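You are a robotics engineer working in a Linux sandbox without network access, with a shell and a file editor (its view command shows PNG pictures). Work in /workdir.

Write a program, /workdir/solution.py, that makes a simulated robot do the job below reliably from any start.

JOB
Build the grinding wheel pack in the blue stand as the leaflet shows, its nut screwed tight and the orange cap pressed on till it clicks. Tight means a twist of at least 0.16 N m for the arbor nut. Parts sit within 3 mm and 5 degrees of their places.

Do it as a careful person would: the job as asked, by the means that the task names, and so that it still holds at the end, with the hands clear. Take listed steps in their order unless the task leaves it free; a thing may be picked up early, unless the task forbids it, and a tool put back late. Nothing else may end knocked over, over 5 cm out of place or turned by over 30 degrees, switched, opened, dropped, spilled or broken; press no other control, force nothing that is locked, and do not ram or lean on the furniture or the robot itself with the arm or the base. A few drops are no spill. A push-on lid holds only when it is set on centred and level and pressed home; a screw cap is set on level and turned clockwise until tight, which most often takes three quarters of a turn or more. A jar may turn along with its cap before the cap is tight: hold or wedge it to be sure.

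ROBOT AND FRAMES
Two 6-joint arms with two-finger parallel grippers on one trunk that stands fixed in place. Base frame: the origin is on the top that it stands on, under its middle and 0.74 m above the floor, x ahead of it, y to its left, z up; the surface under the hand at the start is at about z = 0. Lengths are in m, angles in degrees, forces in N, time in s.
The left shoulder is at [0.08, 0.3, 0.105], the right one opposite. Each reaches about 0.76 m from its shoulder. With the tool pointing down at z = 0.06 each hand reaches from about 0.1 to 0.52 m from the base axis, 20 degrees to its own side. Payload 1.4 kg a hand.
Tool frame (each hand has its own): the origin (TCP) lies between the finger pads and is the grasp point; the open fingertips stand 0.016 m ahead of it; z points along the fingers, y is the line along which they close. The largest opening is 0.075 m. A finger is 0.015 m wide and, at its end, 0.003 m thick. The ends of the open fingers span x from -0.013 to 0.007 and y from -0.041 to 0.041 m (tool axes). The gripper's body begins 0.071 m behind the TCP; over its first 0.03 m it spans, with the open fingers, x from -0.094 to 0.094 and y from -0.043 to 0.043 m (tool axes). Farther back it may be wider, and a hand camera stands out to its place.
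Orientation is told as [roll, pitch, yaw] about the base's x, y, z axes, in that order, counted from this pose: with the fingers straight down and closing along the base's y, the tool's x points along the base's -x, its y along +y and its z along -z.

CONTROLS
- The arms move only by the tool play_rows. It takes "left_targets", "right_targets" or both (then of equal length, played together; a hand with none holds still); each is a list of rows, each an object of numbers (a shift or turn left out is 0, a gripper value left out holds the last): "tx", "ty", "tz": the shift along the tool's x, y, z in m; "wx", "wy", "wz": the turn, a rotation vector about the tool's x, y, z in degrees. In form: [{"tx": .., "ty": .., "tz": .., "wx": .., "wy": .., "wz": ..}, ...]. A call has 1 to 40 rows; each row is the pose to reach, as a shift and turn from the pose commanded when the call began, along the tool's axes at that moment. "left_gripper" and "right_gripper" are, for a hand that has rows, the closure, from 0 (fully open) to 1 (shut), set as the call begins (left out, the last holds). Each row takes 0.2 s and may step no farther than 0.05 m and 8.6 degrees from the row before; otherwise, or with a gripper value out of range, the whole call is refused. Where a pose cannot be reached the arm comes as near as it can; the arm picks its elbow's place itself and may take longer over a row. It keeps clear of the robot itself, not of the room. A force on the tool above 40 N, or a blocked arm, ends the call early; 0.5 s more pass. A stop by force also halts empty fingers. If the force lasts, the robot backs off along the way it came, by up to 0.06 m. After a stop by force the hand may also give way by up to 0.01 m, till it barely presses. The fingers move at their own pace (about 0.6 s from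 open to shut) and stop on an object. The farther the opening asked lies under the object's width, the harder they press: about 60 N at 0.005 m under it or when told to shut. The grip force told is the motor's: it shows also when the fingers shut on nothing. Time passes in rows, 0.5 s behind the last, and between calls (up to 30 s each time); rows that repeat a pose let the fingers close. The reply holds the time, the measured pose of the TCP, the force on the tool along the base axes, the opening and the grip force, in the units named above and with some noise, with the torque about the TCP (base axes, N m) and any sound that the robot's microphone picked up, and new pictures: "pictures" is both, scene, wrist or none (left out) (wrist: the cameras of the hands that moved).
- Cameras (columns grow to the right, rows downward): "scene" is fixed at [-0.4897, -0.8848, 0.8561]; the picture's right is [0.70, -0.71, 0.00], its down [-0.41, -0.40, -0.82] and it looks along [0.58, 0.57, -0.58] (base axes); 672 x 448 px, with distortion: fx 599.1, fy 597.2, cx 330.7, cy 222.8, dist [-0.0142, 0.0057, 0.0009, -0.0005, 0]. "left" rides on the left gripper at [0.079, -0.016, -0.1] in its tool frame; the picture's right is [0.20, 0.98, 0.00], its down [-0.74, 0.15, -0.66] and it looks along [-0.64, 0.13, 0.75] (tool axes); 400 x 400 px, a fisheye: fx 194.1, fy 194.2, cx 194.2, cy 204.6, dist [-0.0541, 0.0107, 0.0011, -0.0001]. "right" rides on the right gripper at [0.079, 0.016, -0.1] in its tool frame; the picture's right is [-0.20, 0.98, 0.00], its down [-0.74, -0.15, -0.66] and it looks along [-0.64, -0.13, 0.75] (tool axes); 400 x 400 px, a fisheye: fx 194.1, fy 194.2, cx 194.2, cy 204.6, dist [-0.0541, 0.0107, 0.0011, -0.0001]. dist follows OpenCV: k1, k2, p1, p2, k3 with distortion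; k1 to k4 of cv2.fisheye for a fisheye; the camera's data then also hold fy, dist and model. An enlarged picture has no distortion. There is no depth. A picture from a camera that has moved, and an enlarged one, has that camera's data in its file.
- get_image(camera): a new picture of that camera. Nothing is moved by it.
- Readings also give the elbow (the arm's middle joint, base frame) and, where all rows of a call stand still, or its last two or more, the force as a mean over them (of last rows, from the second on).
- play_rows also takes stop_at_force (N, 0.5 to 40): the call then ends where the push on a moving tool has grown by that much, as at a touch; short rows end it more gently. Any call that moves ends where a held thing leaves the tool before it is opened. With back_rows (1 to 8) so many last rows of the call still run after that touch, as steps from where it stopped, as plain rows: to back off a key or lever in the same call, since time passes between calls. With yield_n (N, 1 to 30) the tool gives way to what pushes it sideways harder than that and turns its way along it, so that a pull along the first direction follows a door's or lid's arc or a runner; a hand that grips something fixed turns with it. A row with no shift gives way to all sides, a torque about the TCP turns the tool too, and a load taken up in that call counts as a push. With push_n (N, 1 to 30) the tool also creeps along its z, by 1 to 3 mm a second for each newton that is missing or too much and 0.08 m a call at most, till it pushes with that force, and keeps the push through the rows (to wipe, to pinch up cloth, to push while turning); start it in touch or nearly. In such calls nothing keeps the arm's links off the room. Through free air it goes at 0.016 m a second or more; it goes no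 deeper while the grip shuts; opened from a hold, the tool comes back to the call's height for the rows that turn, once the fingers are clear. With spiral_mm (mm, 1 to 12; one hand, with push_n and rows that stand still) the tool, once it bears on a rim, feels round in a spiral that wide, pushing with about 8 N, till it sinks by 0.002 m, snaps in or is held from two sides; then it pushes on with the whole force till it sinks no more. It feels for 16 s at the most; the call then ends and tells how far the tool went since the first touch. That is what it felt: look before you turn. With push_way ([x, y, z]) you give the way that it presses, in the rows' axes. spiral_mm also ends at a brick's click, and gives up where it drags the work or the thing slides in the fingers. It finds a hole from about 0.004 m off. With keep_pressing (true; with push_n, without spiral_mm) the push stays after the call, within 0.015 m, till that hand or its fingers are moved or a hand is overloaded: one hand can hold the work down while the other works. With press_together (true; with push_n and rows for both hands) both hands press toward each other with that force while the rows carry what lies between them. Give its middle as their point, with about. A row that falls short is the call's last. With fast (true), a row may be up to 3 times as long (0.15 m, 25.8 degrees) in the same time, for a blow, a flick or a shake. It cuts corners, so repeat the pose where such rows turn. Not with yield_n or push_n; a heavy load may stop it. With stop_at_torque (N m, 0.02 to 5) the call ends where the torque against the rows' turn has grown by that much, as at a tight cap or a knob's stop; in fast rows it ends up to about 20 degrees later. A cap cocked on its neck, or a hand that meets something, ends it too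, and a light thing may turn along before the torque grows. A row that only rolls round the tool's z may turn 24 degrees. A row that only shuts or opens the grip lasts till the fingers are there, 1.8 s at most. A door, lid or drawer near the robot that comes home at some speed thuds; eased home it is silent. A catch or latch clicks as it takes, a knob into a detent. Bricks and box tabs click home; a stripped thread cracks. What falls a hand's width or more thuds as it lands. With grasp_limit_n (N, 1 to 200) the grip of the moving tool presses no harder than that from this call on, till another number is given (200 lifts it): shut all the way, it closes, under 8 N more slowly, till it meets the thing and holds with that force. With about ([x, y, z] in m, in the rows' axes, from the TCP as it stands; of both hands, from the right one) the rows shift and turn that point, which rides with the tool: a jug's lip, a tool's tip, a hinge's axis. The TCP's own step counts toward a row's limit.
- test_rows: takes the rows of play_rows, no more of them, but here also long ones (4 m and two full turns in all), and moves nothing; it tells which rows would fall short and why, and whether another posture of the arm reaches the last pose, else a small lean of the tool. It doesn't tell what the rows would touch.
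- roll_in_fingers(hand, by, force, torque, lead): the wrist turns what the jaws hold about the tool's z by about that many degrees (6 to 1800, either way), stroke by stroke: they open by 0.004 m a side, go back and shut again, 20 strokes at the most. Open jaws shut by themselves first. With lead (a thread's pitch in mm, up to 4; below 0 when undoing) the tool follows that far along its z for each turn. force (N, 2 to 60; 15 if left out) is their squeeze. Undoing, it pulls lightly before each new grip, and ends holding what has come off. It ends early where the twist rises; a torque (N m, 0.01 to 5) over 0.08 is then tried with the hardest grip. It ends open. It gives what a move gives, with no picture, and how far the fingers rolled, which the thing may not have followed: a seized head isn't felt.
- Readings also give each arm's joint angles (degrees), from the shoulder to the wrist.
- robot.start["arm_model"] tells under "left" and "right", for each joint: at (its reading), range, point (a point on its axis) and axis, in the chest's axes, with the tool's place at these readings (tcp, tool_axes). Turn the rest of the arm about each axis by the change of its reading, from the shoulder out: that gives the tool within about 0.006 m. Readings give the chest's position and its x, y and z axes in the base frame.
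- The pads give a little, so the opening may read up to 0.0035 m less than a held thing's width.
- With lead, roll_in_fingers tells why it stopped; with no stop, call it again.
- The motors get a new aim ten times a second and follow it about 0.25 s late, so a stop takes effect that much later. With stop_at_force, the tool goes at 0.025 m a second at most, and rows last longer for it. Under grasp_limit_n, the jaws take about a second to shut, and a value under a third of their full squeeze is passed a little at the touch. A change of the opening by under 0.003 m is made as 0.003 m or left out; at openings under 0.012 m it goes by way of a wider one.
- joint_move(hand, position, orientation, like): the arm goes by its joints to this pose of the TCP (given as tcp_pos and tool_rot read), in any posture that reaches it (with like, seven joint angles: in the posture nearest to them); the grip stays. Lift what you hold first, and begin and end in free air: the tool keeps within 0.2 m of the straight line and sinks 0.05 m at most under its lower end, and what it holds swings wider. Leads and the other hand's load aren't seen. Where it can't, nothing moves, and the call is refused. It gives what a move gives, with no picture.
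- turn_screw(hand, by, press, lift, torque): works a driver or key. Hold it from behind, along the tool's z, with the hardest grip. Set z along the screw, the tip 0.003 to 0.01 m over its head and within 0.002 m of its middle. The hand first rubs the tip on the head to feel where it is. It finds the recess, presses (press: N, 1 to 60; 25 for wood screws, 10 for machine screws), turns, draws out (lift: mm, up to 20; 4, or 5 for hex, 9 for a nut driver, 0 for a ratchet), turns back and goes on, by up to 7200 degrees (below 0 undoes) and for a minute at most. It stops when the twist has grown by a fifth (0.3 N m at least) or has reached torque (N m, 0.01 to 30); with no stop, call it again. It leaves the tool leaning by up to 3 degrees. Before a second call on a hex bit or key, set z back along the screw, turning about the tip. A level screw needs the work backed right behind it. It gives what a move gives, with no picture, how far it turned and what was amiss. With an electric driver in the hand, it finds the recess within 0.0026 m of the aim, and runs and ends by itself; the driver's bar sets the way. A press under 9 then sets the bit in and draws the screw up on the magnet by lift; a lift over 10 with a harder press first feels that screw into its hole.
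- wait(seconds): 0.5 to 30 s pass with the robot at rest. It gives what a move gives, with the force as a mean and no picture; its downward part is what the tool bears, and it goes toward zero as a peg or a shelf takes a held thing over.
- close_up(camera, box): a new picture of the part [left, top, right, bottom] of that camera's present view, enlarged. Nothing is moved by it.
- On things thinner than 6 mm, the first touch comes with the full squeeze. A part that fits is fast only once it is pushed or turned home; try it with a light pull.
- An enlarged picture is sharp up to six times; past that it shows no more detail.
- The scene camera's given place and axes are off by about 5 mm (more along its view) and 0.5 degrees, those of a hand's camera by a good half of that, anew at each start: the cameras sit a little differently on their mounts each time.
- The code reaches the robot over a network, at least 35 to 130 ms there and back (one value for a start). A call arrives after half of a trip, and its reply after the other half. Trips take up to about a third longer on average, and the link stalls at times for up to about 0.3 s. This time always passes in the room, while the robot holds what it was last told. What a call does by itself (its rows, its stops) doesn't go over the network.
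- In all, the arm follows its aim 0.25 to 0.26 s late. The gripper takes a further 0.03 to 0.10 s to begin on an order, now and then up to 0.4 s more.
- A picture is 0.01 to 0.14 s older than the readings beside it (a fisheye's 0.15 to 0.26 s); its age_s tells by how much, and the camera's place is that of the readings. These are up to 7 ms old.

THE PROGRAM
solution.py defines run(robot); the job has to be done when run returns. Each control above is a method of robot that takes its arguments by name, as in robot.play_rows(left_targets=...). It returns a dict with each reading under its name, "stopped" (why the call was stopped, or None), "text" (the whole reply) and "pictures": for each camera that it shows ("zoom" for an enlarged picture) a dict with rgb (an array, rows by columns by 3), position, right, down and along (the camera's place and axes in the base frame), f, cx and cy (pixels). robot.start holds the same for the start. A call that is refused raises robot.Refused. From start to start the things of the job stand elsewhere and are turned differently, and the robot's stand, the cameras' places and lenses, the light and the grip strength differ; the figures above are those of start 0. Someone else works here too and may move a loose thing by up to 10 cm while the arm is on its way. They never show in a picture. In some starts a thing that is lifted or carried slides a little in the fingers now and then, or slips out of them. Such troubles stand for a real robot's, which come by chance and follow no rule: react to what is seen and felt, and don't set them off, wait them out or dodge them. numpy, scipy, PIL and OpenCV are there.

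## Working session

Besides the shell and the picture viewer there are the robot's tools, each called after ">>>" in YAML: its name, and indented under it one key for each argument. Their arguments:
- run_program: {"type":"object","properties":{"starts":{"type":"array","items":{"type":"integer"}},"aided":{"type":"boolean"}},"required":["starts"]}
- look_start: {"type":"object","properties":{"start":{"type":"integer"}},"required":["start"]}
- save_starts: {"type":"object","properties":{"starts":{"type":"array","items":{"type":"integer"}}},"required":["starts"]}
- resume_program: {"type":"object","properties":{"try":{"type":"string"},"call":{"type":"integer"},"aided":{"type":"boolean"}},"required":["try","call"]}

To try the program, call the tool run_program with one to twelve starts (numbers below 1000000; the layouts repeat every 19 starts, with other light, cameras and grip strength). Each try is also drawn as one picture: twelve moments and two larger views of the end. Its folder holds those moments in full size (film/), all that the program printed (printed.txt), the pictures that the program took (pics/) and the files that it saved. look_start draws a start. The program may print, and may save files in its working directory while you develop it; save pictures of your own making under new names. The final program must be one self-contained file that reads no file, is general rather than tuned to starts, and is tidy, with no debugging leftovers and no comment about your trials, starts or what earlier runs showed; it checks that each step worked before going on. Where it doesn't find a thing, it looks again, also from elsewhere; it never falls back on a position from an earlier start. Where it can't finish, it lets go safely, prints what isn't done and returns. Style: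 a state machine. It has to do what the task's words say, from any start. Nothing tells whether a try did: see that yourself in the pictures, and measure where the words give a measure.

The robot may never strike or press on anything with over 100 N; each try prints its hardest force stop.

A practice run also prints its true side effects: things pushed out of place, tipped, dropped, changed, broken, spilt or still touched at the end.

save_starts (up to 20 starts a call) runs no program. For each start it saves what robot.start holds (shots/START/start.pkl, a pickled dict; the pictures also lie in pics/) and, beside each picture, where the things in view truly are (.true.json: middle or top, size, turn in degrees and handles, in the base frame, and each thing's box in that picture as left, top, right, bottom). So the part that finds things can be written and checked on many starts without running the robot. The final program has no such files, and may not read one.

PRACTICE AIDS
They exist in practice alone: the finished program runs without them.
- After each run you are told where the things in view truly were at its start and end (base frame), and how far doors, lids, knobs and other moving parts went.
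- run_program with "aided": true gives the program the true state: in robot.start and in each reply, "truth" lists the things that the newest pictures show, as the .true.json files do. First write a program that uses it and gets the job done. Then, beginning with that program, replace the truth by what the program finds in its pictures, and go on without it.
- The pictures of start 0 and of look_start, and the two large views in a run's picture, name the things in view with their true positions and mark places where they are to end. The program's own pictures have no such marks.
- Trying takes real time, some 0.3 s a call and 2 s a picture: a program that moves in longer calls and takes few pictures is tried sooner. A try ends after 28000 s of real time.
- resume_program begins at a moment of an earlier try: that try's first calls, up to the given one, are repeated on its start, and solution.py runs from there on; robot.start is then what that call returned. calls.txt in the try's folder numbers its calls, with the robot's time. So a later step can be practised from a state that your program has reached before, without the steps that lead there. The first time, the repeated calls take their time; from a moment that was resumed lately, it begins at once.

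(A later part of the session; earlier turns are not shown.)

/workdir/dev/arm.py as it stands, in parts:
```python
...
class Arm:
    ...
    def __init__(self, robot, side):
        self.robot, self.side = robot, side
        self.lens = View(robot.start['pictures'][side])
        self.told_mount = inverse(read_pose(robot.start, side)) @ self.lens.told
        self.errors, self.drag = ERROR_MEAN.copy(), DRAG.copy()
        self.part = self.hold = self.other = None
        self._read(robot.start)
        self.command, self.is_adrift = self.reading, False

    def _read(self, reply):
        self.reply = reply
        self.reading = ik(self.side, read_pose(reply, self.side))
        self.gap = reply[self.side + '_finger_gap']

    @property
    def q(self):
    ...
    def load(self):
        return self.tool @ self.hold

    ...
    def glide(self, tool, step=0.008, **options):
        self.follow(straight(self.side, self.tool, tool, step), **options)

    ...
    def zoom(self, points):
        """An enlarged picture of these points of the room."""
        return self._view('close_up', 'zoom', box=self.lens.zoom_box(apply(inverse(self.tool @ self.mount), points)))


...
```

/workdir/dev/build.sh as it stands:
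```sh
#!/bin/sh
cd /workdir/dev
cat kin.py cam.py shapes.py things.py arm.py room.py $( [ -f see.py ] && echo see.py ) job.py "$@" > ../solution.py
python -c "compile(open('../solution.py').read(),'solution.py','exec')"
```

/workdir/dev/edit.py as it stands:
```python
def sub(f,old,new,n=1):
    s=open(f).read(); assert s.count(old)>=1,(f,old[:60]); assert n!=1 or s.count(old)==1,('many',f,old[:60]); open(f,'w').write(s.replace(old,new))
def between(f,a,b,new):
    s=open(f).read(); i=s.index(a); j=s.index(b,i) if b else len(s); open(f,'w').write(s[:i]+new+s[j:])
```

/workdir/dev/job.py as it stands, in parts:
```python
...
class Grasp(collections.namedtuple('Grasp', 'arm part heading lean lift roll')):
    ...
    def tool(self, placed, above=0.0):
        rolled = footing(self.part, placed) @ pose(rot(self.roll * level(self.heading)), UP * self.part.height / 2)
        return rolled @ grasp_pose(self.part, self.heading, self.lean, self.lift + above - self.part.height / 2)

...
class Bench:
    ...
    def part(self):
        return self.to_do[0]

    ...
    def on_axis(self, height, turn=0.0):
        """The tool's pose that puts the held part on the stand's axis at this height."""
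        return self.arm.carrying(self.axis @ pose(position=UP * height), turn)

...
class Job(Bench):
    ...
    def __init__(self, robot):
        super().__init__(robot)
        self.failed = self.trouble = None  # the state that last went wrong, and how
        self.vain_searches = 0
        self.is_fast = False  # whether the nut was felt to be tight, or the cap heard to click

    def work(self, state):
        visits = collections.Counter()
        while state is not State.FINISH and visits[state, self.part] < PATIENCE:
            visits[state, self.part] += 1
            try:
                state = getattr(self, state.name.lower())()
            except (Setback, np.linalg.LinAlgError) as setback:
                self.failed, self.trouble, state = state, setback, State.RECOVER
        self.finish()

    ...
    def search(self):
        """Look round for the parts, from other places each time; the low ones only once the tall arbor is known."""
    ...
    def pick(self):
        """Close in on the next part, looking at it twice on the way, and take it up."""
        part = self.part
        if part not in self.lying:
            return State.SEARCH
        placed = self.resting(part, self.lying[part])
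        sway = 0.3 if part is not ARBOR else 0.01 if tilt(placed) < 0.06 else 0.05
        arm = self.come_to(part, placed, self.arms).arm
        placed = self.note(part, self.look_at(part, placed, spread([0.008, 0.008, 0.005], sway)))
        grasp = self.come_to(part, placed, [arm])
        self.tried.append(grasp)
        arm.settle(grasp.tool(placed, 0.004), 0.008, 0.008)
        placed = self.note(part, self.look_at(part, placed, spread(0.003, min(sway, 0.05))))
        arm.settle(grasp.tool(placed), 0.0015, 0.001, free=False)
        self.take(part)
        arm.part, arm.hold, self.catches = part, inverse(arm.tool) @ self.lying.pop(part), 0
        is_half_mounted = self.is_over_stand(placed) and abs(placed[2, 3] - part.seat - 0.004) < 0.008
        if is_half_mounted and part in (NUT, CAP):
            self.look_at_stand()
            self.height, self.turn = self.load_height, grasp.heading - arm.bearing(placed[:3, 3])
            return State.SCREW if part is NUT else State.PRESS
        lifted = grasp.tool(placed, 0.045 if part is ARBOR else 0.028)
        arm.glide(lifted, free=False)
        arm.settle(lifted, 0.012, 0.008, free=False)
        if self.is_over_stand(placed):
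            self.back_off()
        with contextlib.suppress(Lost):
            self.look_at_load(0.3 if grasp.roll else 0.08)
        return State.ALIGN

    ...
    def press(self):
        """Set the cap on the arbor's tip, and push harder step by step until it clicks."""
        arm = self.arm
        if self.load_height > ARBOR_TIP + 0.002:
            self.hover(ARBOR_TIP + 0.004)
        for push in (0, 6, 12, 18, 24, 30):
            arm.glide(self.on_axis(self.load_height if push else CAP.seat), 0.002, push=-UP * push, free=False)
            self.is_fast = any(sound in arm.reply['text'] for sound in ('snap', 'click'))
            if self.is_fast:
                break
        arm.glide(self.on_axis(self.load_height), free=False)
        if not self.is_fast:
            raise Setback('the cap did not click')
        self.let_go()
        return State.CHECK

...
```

View /workdir/runs/053_start110/film.png

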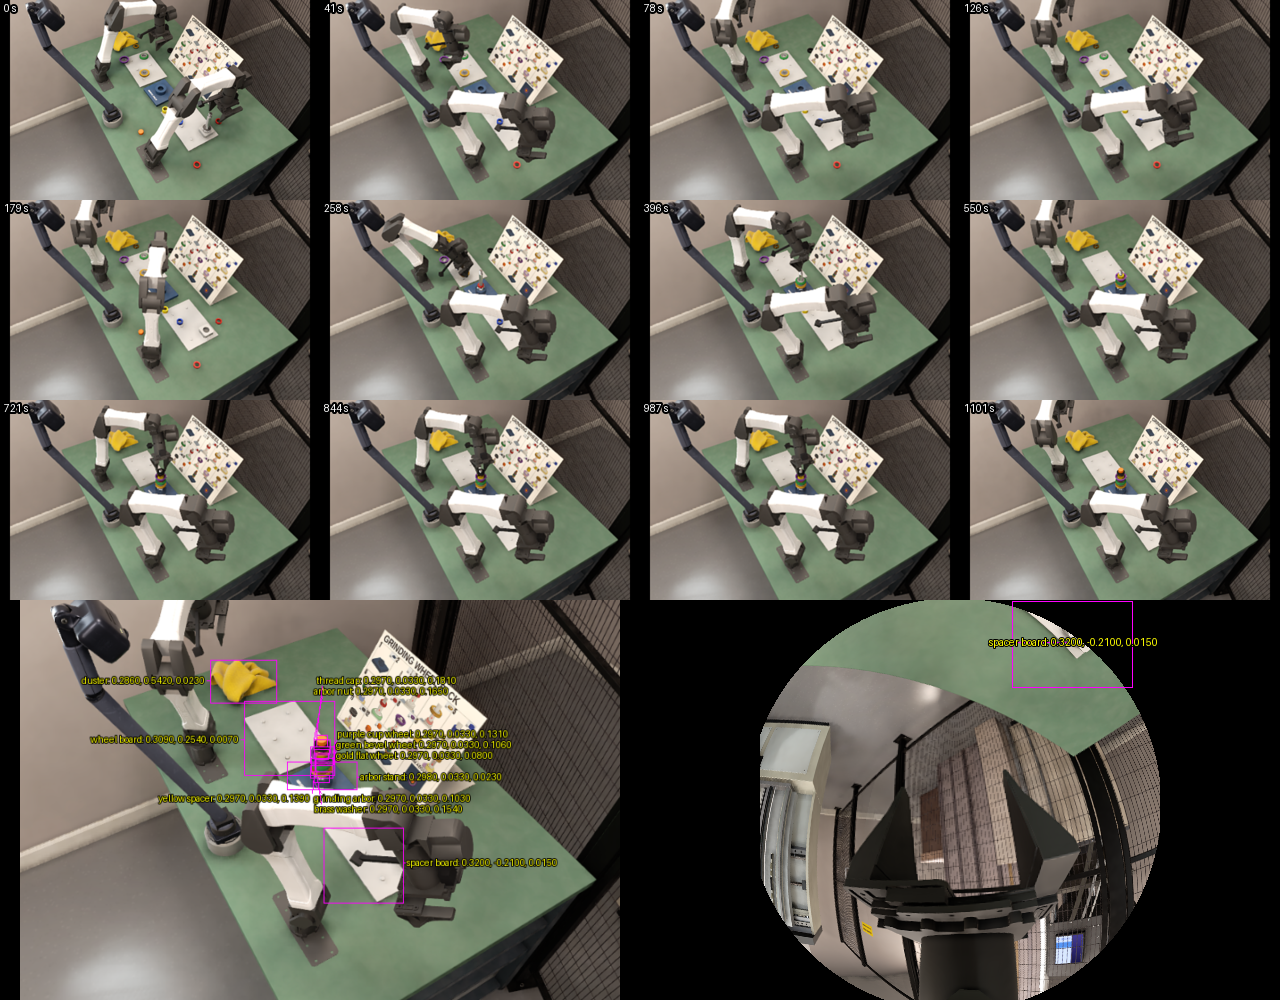

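```bash
cd /workdir; cat > ends.py <<'E'
import glob,cv2,numpy as np,sys
ims=[]
for d in sorted(glob.glob(sys.argv[1])):
    im=cv2.resize(cv2.imread(sorted(glob.glob(d+'/pics/*zoom.png'))[-1]),(450,450),interpolation=cv2.INTER_AREA)
    im=(255*(im/255)**.7).astype('uint8'); cv2.putText(im,d[5:],(4,18),0,.6,(0,255,255),2); ims.append(im)
while len(ims)%4: ims.append(ims[0]*0)
cv2.imwrite('/tmp/a.png',np.vstack([np.hstack(ims[i:i+4]) for i in range(0,len(ims),4)]))
E
python ends.py 'runs/053*'; python - <<'E'
import glob,re,collections
c=collections.Counter()
for d in sorted(glob.glob('/workdir/runs/04[0-2]*')+glob.glob('/workdir/runs/05[12]*')):
    st=''
    for l in open(d+'/log.txt'):
        if '== ' in l: st=l.split('== ')[1].strip()
        if 'TEXT play_rows' in l and 'out of reach' in l: c[d.split('/')[-1],st,re.search(r'short by [^)]*',l)[0][9:],'snap' in l]+=1
for k,v in c.items(): print(v,k)
E
```

```text
1 ('040_start45', 'screw arbor nut', '0.0 m and 3.0 degrees', False)
1 ('040_start45', 'tighten arbor nut', '0.0 m and 3.0 degrees', False)
1 ('040_start45', 'tighten arbor nut', '0.0 m and 4.0 degrees', False)
11 ('040_start46', 'screw arbor nut', '0.0 m and 3.0 degrees', False)
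3 ('040_start46', 'screw arbor nut', '0.0 m and 4.0 degrees', False)
3 ('040_start46', 'tighten arbor nut', '0.0 m and 3.0 degrees', False)
1 ('040_start49', 'calibrate arbor', '0.007 m and 3.0 degrees', False)
1 ('041_start51', 'pick brass washer', '0.004 m and 1.0 degrees', False)
5 ('041_start57', 'screw arbor nut', '0.0 m and 3.0 degrees', False)
1 ('042_start61', 'press orange cap', '0.0 m and 3.0 degrees', False)
1 ('042_start64', 'tighten arbor nut', '0.0 m and 3.0 degrees', False)
4 ('042_start65', 'screw arbor nut', '0.0 m and 3.0 degrees', False)
1 ('042_start68', 'calibrate arbor', '0.006 m and 2.0 degrees', False)
1 ('042_start71', 'press orange cap', '0.0 m and 3.0 degrees', False)
1 ('051_start76', 'pass_on yellow spacer', '0.028 m and 2.0 degrees', False)
6 ('051_start76', 'screw arbor nut', '0.0 m and 3.0 degrees', False)
1 ('051_start82', 'pick brass washer', '0.003 m and 0.0 degrees', False)
1 ('051_start84', 'pick gold flat wheel', '0.003 m and 1.0 degrees', False)
8 ('051_start84', 'screw arbor nut', '0.0 m and 4.0 degrees', False)
8 ('051_start84', 'screw arbor nut', '0.0 m and 3.0 degrees', False)
1 ('051_start84', 'tighten arbor nut', '0.0 m and 4.0 degrees', False)
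1 ('051_start84', 'tighten arbor nut', '0.0 m and 3.0 degrees', False)
6 ('052_start76', 'screw arbor nut', '0.0 m and 3.0 degrees', False)
1 ('052_start76', 'screw arbor nut', '0.0 m and 4.0 degrees', False)
2 ('052_start76', 'tighten arbor nut', '0.0 m and 3.0 degrees', False)
```

View /tmp/a.png

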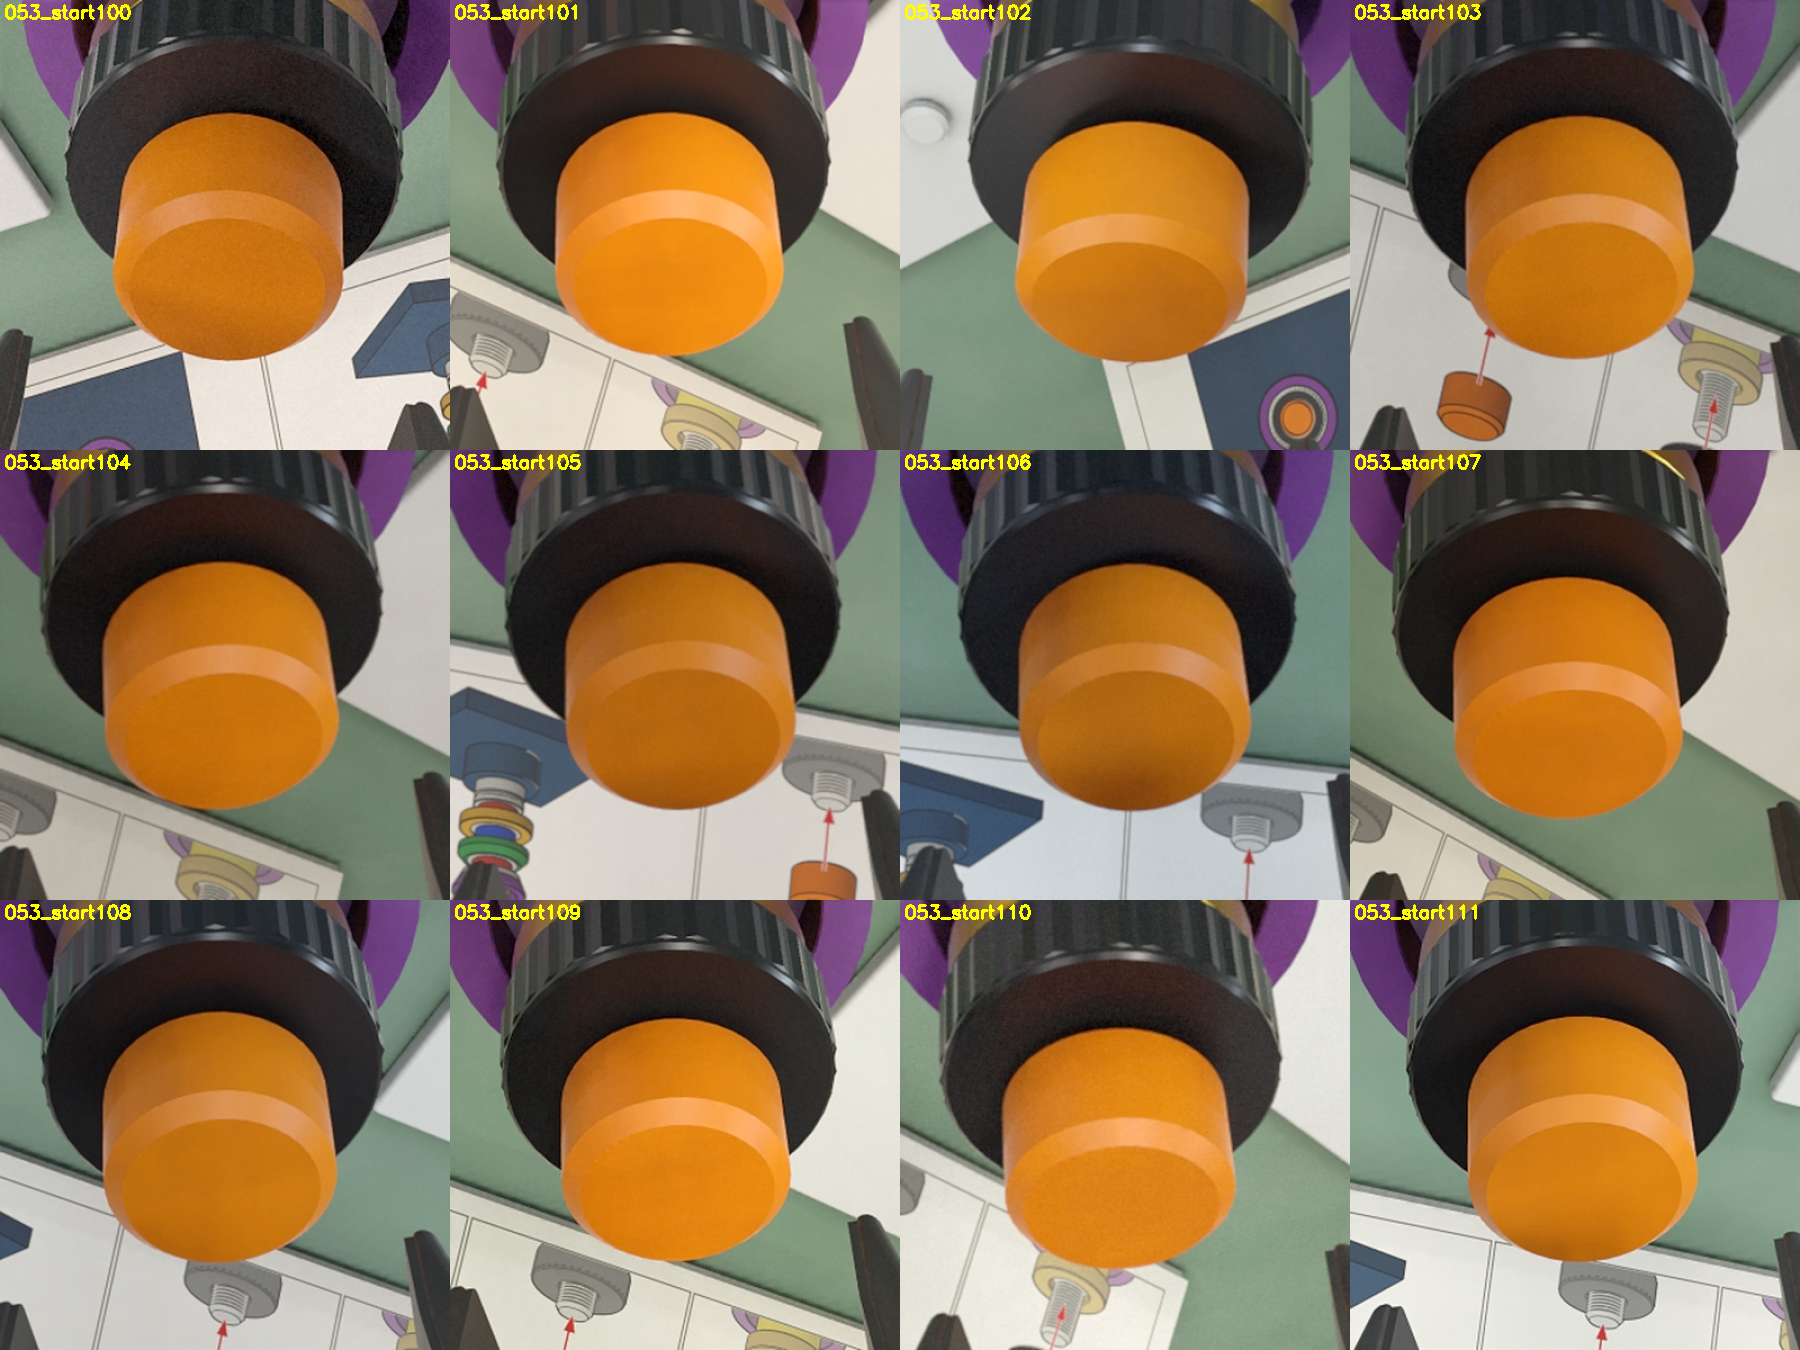

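```bash
cd /workdir; grep -A22 "== press" runs/042_start71/log.txt | cut -c1-190 | grep -v colour | head -16; grep -A26 "== tighten" runs/051_start84/log.txt | cut -c1-170 | tail -21; cd dev; python - <<'E'
from edit import *
sub('arm.py',"        self.part = self.hold = self.other = None\n","        self.part = self.hold = self.other = None\n        self.clicks = 0\n")
sub('arm.py',"        self.gap = reply[self.side + '_finger_gap']\n","        self.gap = reply[self.side + '_finger_gap']\n        self.clicks += any(sound in reply['text'] for sound in ('snap', 'click'))\n")
sub('job.py','''        for push in (0, 6, 12, 18, 24, 30):
''','''        clicks = arm.clicks
        for push in (0, 6, 12, 18, 24, 30):
''')
sub('job.py','''            self.is_fast = any(sound in arm.reply['text'] for sound in ('snap', 'click'))
            if self.is_fast:
                break
        arm.glide(self.on_axis(self.load_height), free=False)
''','''            if arm.clicks > clicks:
                break
        arm.glide(self.on_axis(self.load_height), free=False)
        self.is_fast = arm.clicks > clicks
''')
sub('job.py','''                self.failed, self.trouble, state = state''','''                print(f'Setback with the {self.part.name}: {setback}')
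                self.failed, self.trouble, state = state''')
E
./build.sh; python -c "
import pickle; print('text' in pickle.load(open('/workdir/shots/0/start.pkl','rb')))"; python /tmp/lint.py | grep -v "undef top"
```

```text
[506 986s] == press orange cap
[507 988s]     move r 1 miss [-0.2  0.3 -0.1  0.3 -0.1 -0.1] lead [ 0.6 -1.1  1.1 -1.2  1.1 -1. ] F [3.4 2.7 5.3] T [0.0, 0.12, -0.07] z 207.4
[508 988s]   fit#174 stand m 0.81 at [ 212.3 -132.9    0.9] tilt 0.2 moved [-0.5  0.9  0.9 -0.1  0.2  0.1] 
[509 991s]     move r 6 miss [ 1.1  0.3  1.   0.3 -0.1 -0.2] lead [ 0.8 -1.2  1.4 -1.3  1.1 -1. ] F [4.6 3.6 5.4] T [-0.02, 0.12, -0.04] z 197.1
[510 992s]     move r 1 miss [ 0.4  0.1 -0.7  0.2  0.  -0.1] lead [ 0.7  0.1  1.9  2.3  1.2 -1. ] F [3.1 0.5 7.1] T [0.08, 0.06, -0.04] z 196.5
[511 994s]    TEXT play_rows ['heard: snap']
[511 994s]     move r 1 miss [ 0.3  0.  -1.5  0.1  0.1 -0.1] lead [ 0.7  2.2  2.9  3.2  1.2 -1. ] F [ 2.1 -1.  13. ] T [0.08, 0.07, -0.07] z 195.0
[512 995s]     move r 1 miss [ 1.   0.5  0.6  0.2 -0.2 -0.2] lead [ 0.7  0.5  1.3  1.3  1.  -1. ] F [1.5 0.2 4.8] T [0.07, 0.11, -0.03] z 195.6
[513 997s]    TEXT play_rows ["right hand out of reach, approached as far as the arm can: row 1 (row 1: the arm can't take that pose from this posture; short by 0.0 m and 3.0 degrees)"]
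[514 998s]     grip (np.float64(0.04),) gap 39.9 0.0
[514 998s] == check orange cap
[515 1000s]     move r 3 miss [ 0.2 -0.4 -1.   0.   0.  -0. ] lead [ 0.1  0.9 -1.7  1.4  0.   0.1] F [-2.1 -3.5 -5.5] T [0.09, -0.06, 0.01] z 220.0
[516 1000s]   fit#175 stand m 0.81 at [ 212.5 -132.9    0.6] tilt 0.2 moved [0.2 0.  0.6 0.  0.2 0.1] 
[517 1000s]   fit#176 orange cap m 0.60 at [ 213.2 -133.   174.8] tilt 0.5 moved [ 0.  -0.1  0.7  0.2  0.2 -0. ] | vs truth [-7.7 -3.   1.3] tilt 0
[517 1000s]   note orange cap [ 213.2 -133.   174.8]
[517 1000s] == finish 
[571 1058s]     grip (np.float64(0.054),) gap 53.8 0.0
[572 1060s]     move r 6 miss [ 0.5  0.2 -0.5  0.1  0.1 -0.3] lead [-0.7  1.  -1.1  1.4 -1.  -1.3] F [-5.  -2.6 -6. ] T [0.05, -0.09, -0.11] z 178.9
[573 1062s]     grip (0.0,) gap 38.2 56.8
[574 1064s]     move r 1 miss [-0.8 -0.7 -1.1 -0.2  0.1  0.2] lead [ 0.3  1.8  3.6  4.5  1.9 -0.9] F [ 2.7  2.3 13.6] T [-0.08, -0.01, -0.04] z 178.3
[575 1066s]     move r 6 miss [-2.4 -2.  -7.5 -2.5  1.1  2. ] lead [ 0.3  6.   4.9  9.5 -0.3  2.9] F [-0.6 -3.4 20.1] T [0.39, -0.22, 0.32] z 171.9
[575 1066s]   twist push 27 Tz 0.33 z 152.4 r nut [0.298, -0.071, 0.165] y-49.0 t0 | arbor [0.298, -0.071, 0.103] y-66.0 t0 rel 17.0
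[576 1068s]     move r 1 miss [-0.4 -0.5 -0.9 -0.3  0.1  0.6] lead [-0.8 -1.4  1.1 -1.6 -0.9  1.7] F [3.6 5.3 3.9] T [-0.29, 0.03, 0.16] z 178.5
[577 1070s]    TEXT play_rows ["right hand out of reach, approached as far as the arm can: row 1 (row 1: the arm can't take that pose from this posture; short by 0.0 m an
[578 1070s]     grip (np.float64(0.054),) gap 54.2 0.1
[579 1073s]     move r 6 miss [ 1.   0.3 -1.   0.1 -0.1 -0.3] lead [-0.7  1.1 -1.4  1.7 -1.1 -1.3] F [-4.8 -1.7 -5.4] T [0.04, -0.13, -0.08] z 178.4
[580 1074s]     grip (0.0,) gap 38.2 57.3
[581 1076s]     move r 1 miss [-1.3 -1.5 -1.5 -0.5  0.   0.2] lead [ 0.6  2.3  3.5  6.5  1.8 -0.8] F [ 4.2  2.5 14.8] T [0.01, 0.07, -0.09] z 177.9
[582 1079s]     move r 6 miss [-1.8 -1.9 -8.2 -2.7  0.8  2.3] lead [ 0.2  7.   5.5 11.2 -0.8  3.2] F [-1.  -2.4 24.5] T [0.1, -0.38, 0.42] z 171.2
[582 1079s]   twist push 31 Tz 0.43 z 151.7 r nut [0.298, -0.071, 0.165] y-79.0 t0 | arbor [0.298, -0.071, 0.103] y-94.0 t0 rel 15.0
[583 1081s]     move r 1 miss [ 0.7  0.8 -1.4 -0.6 -0.2  1. ] lead [-1.  -1.7  0.5 -1.4 -1.3  2.1] F [4.9 4.  2.3] T [-0.21, -0.03, 0.18] z 178.0
[584 1082s]     grip (np.float64(0.054),) gap 53.8 0.2
[584 1082s] == check arbor nut
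[585 1084s]     move r 4 miss [-0.2 -0.1 -1.6  0.1  0.1 -0.1] lead [-0.7  1.4 -1.7  1.7 -0.8  1.1] F [-5.5 -3.7 -6.2] T [-0.02, -0.17, 0.06] z 219.4
[586 1084s]   fit#183 stand m 0.73 at [308.7 -74.    0.3] tilt 0.7 moved [-2.5 -2.6  0.3 -0.3  0.7  0.1] 
[587 1084s]   fit#184 arbor nut m 0.65 at [310.4 -73.3 159.2] tilt 0.3 moved [-0.1 -0.  -0.1  0.4 -0.9  0. ] | vs truth [12.4 -2.3  0.2] tilt 0
[587 1084s]     colour arbor nut 0.98
True
unused ['run', 'calibrate', 'search', 'pick', 'align', 'insert', 'slide', 'thread', 'screw', 'tighten', 'press', 'check', 'recover']
attrs set()
1932 lines
```

```bash
cd /workdir/dev; python - <<'E'
from edit import *
sub('job.py',"        self.is_fast = arm.clicks > clicks\n","        self.is_fast |= arm.clicks > clicks\n")
sub('job.py',"        lifted = grasp.tool(placed, 0.045","        self.is_fast = False\n        lifted = grasp.tool(placed, 0.045")
E
./build.sh; cp ../solution.py solution_054.py
```

```text
(no output)
```

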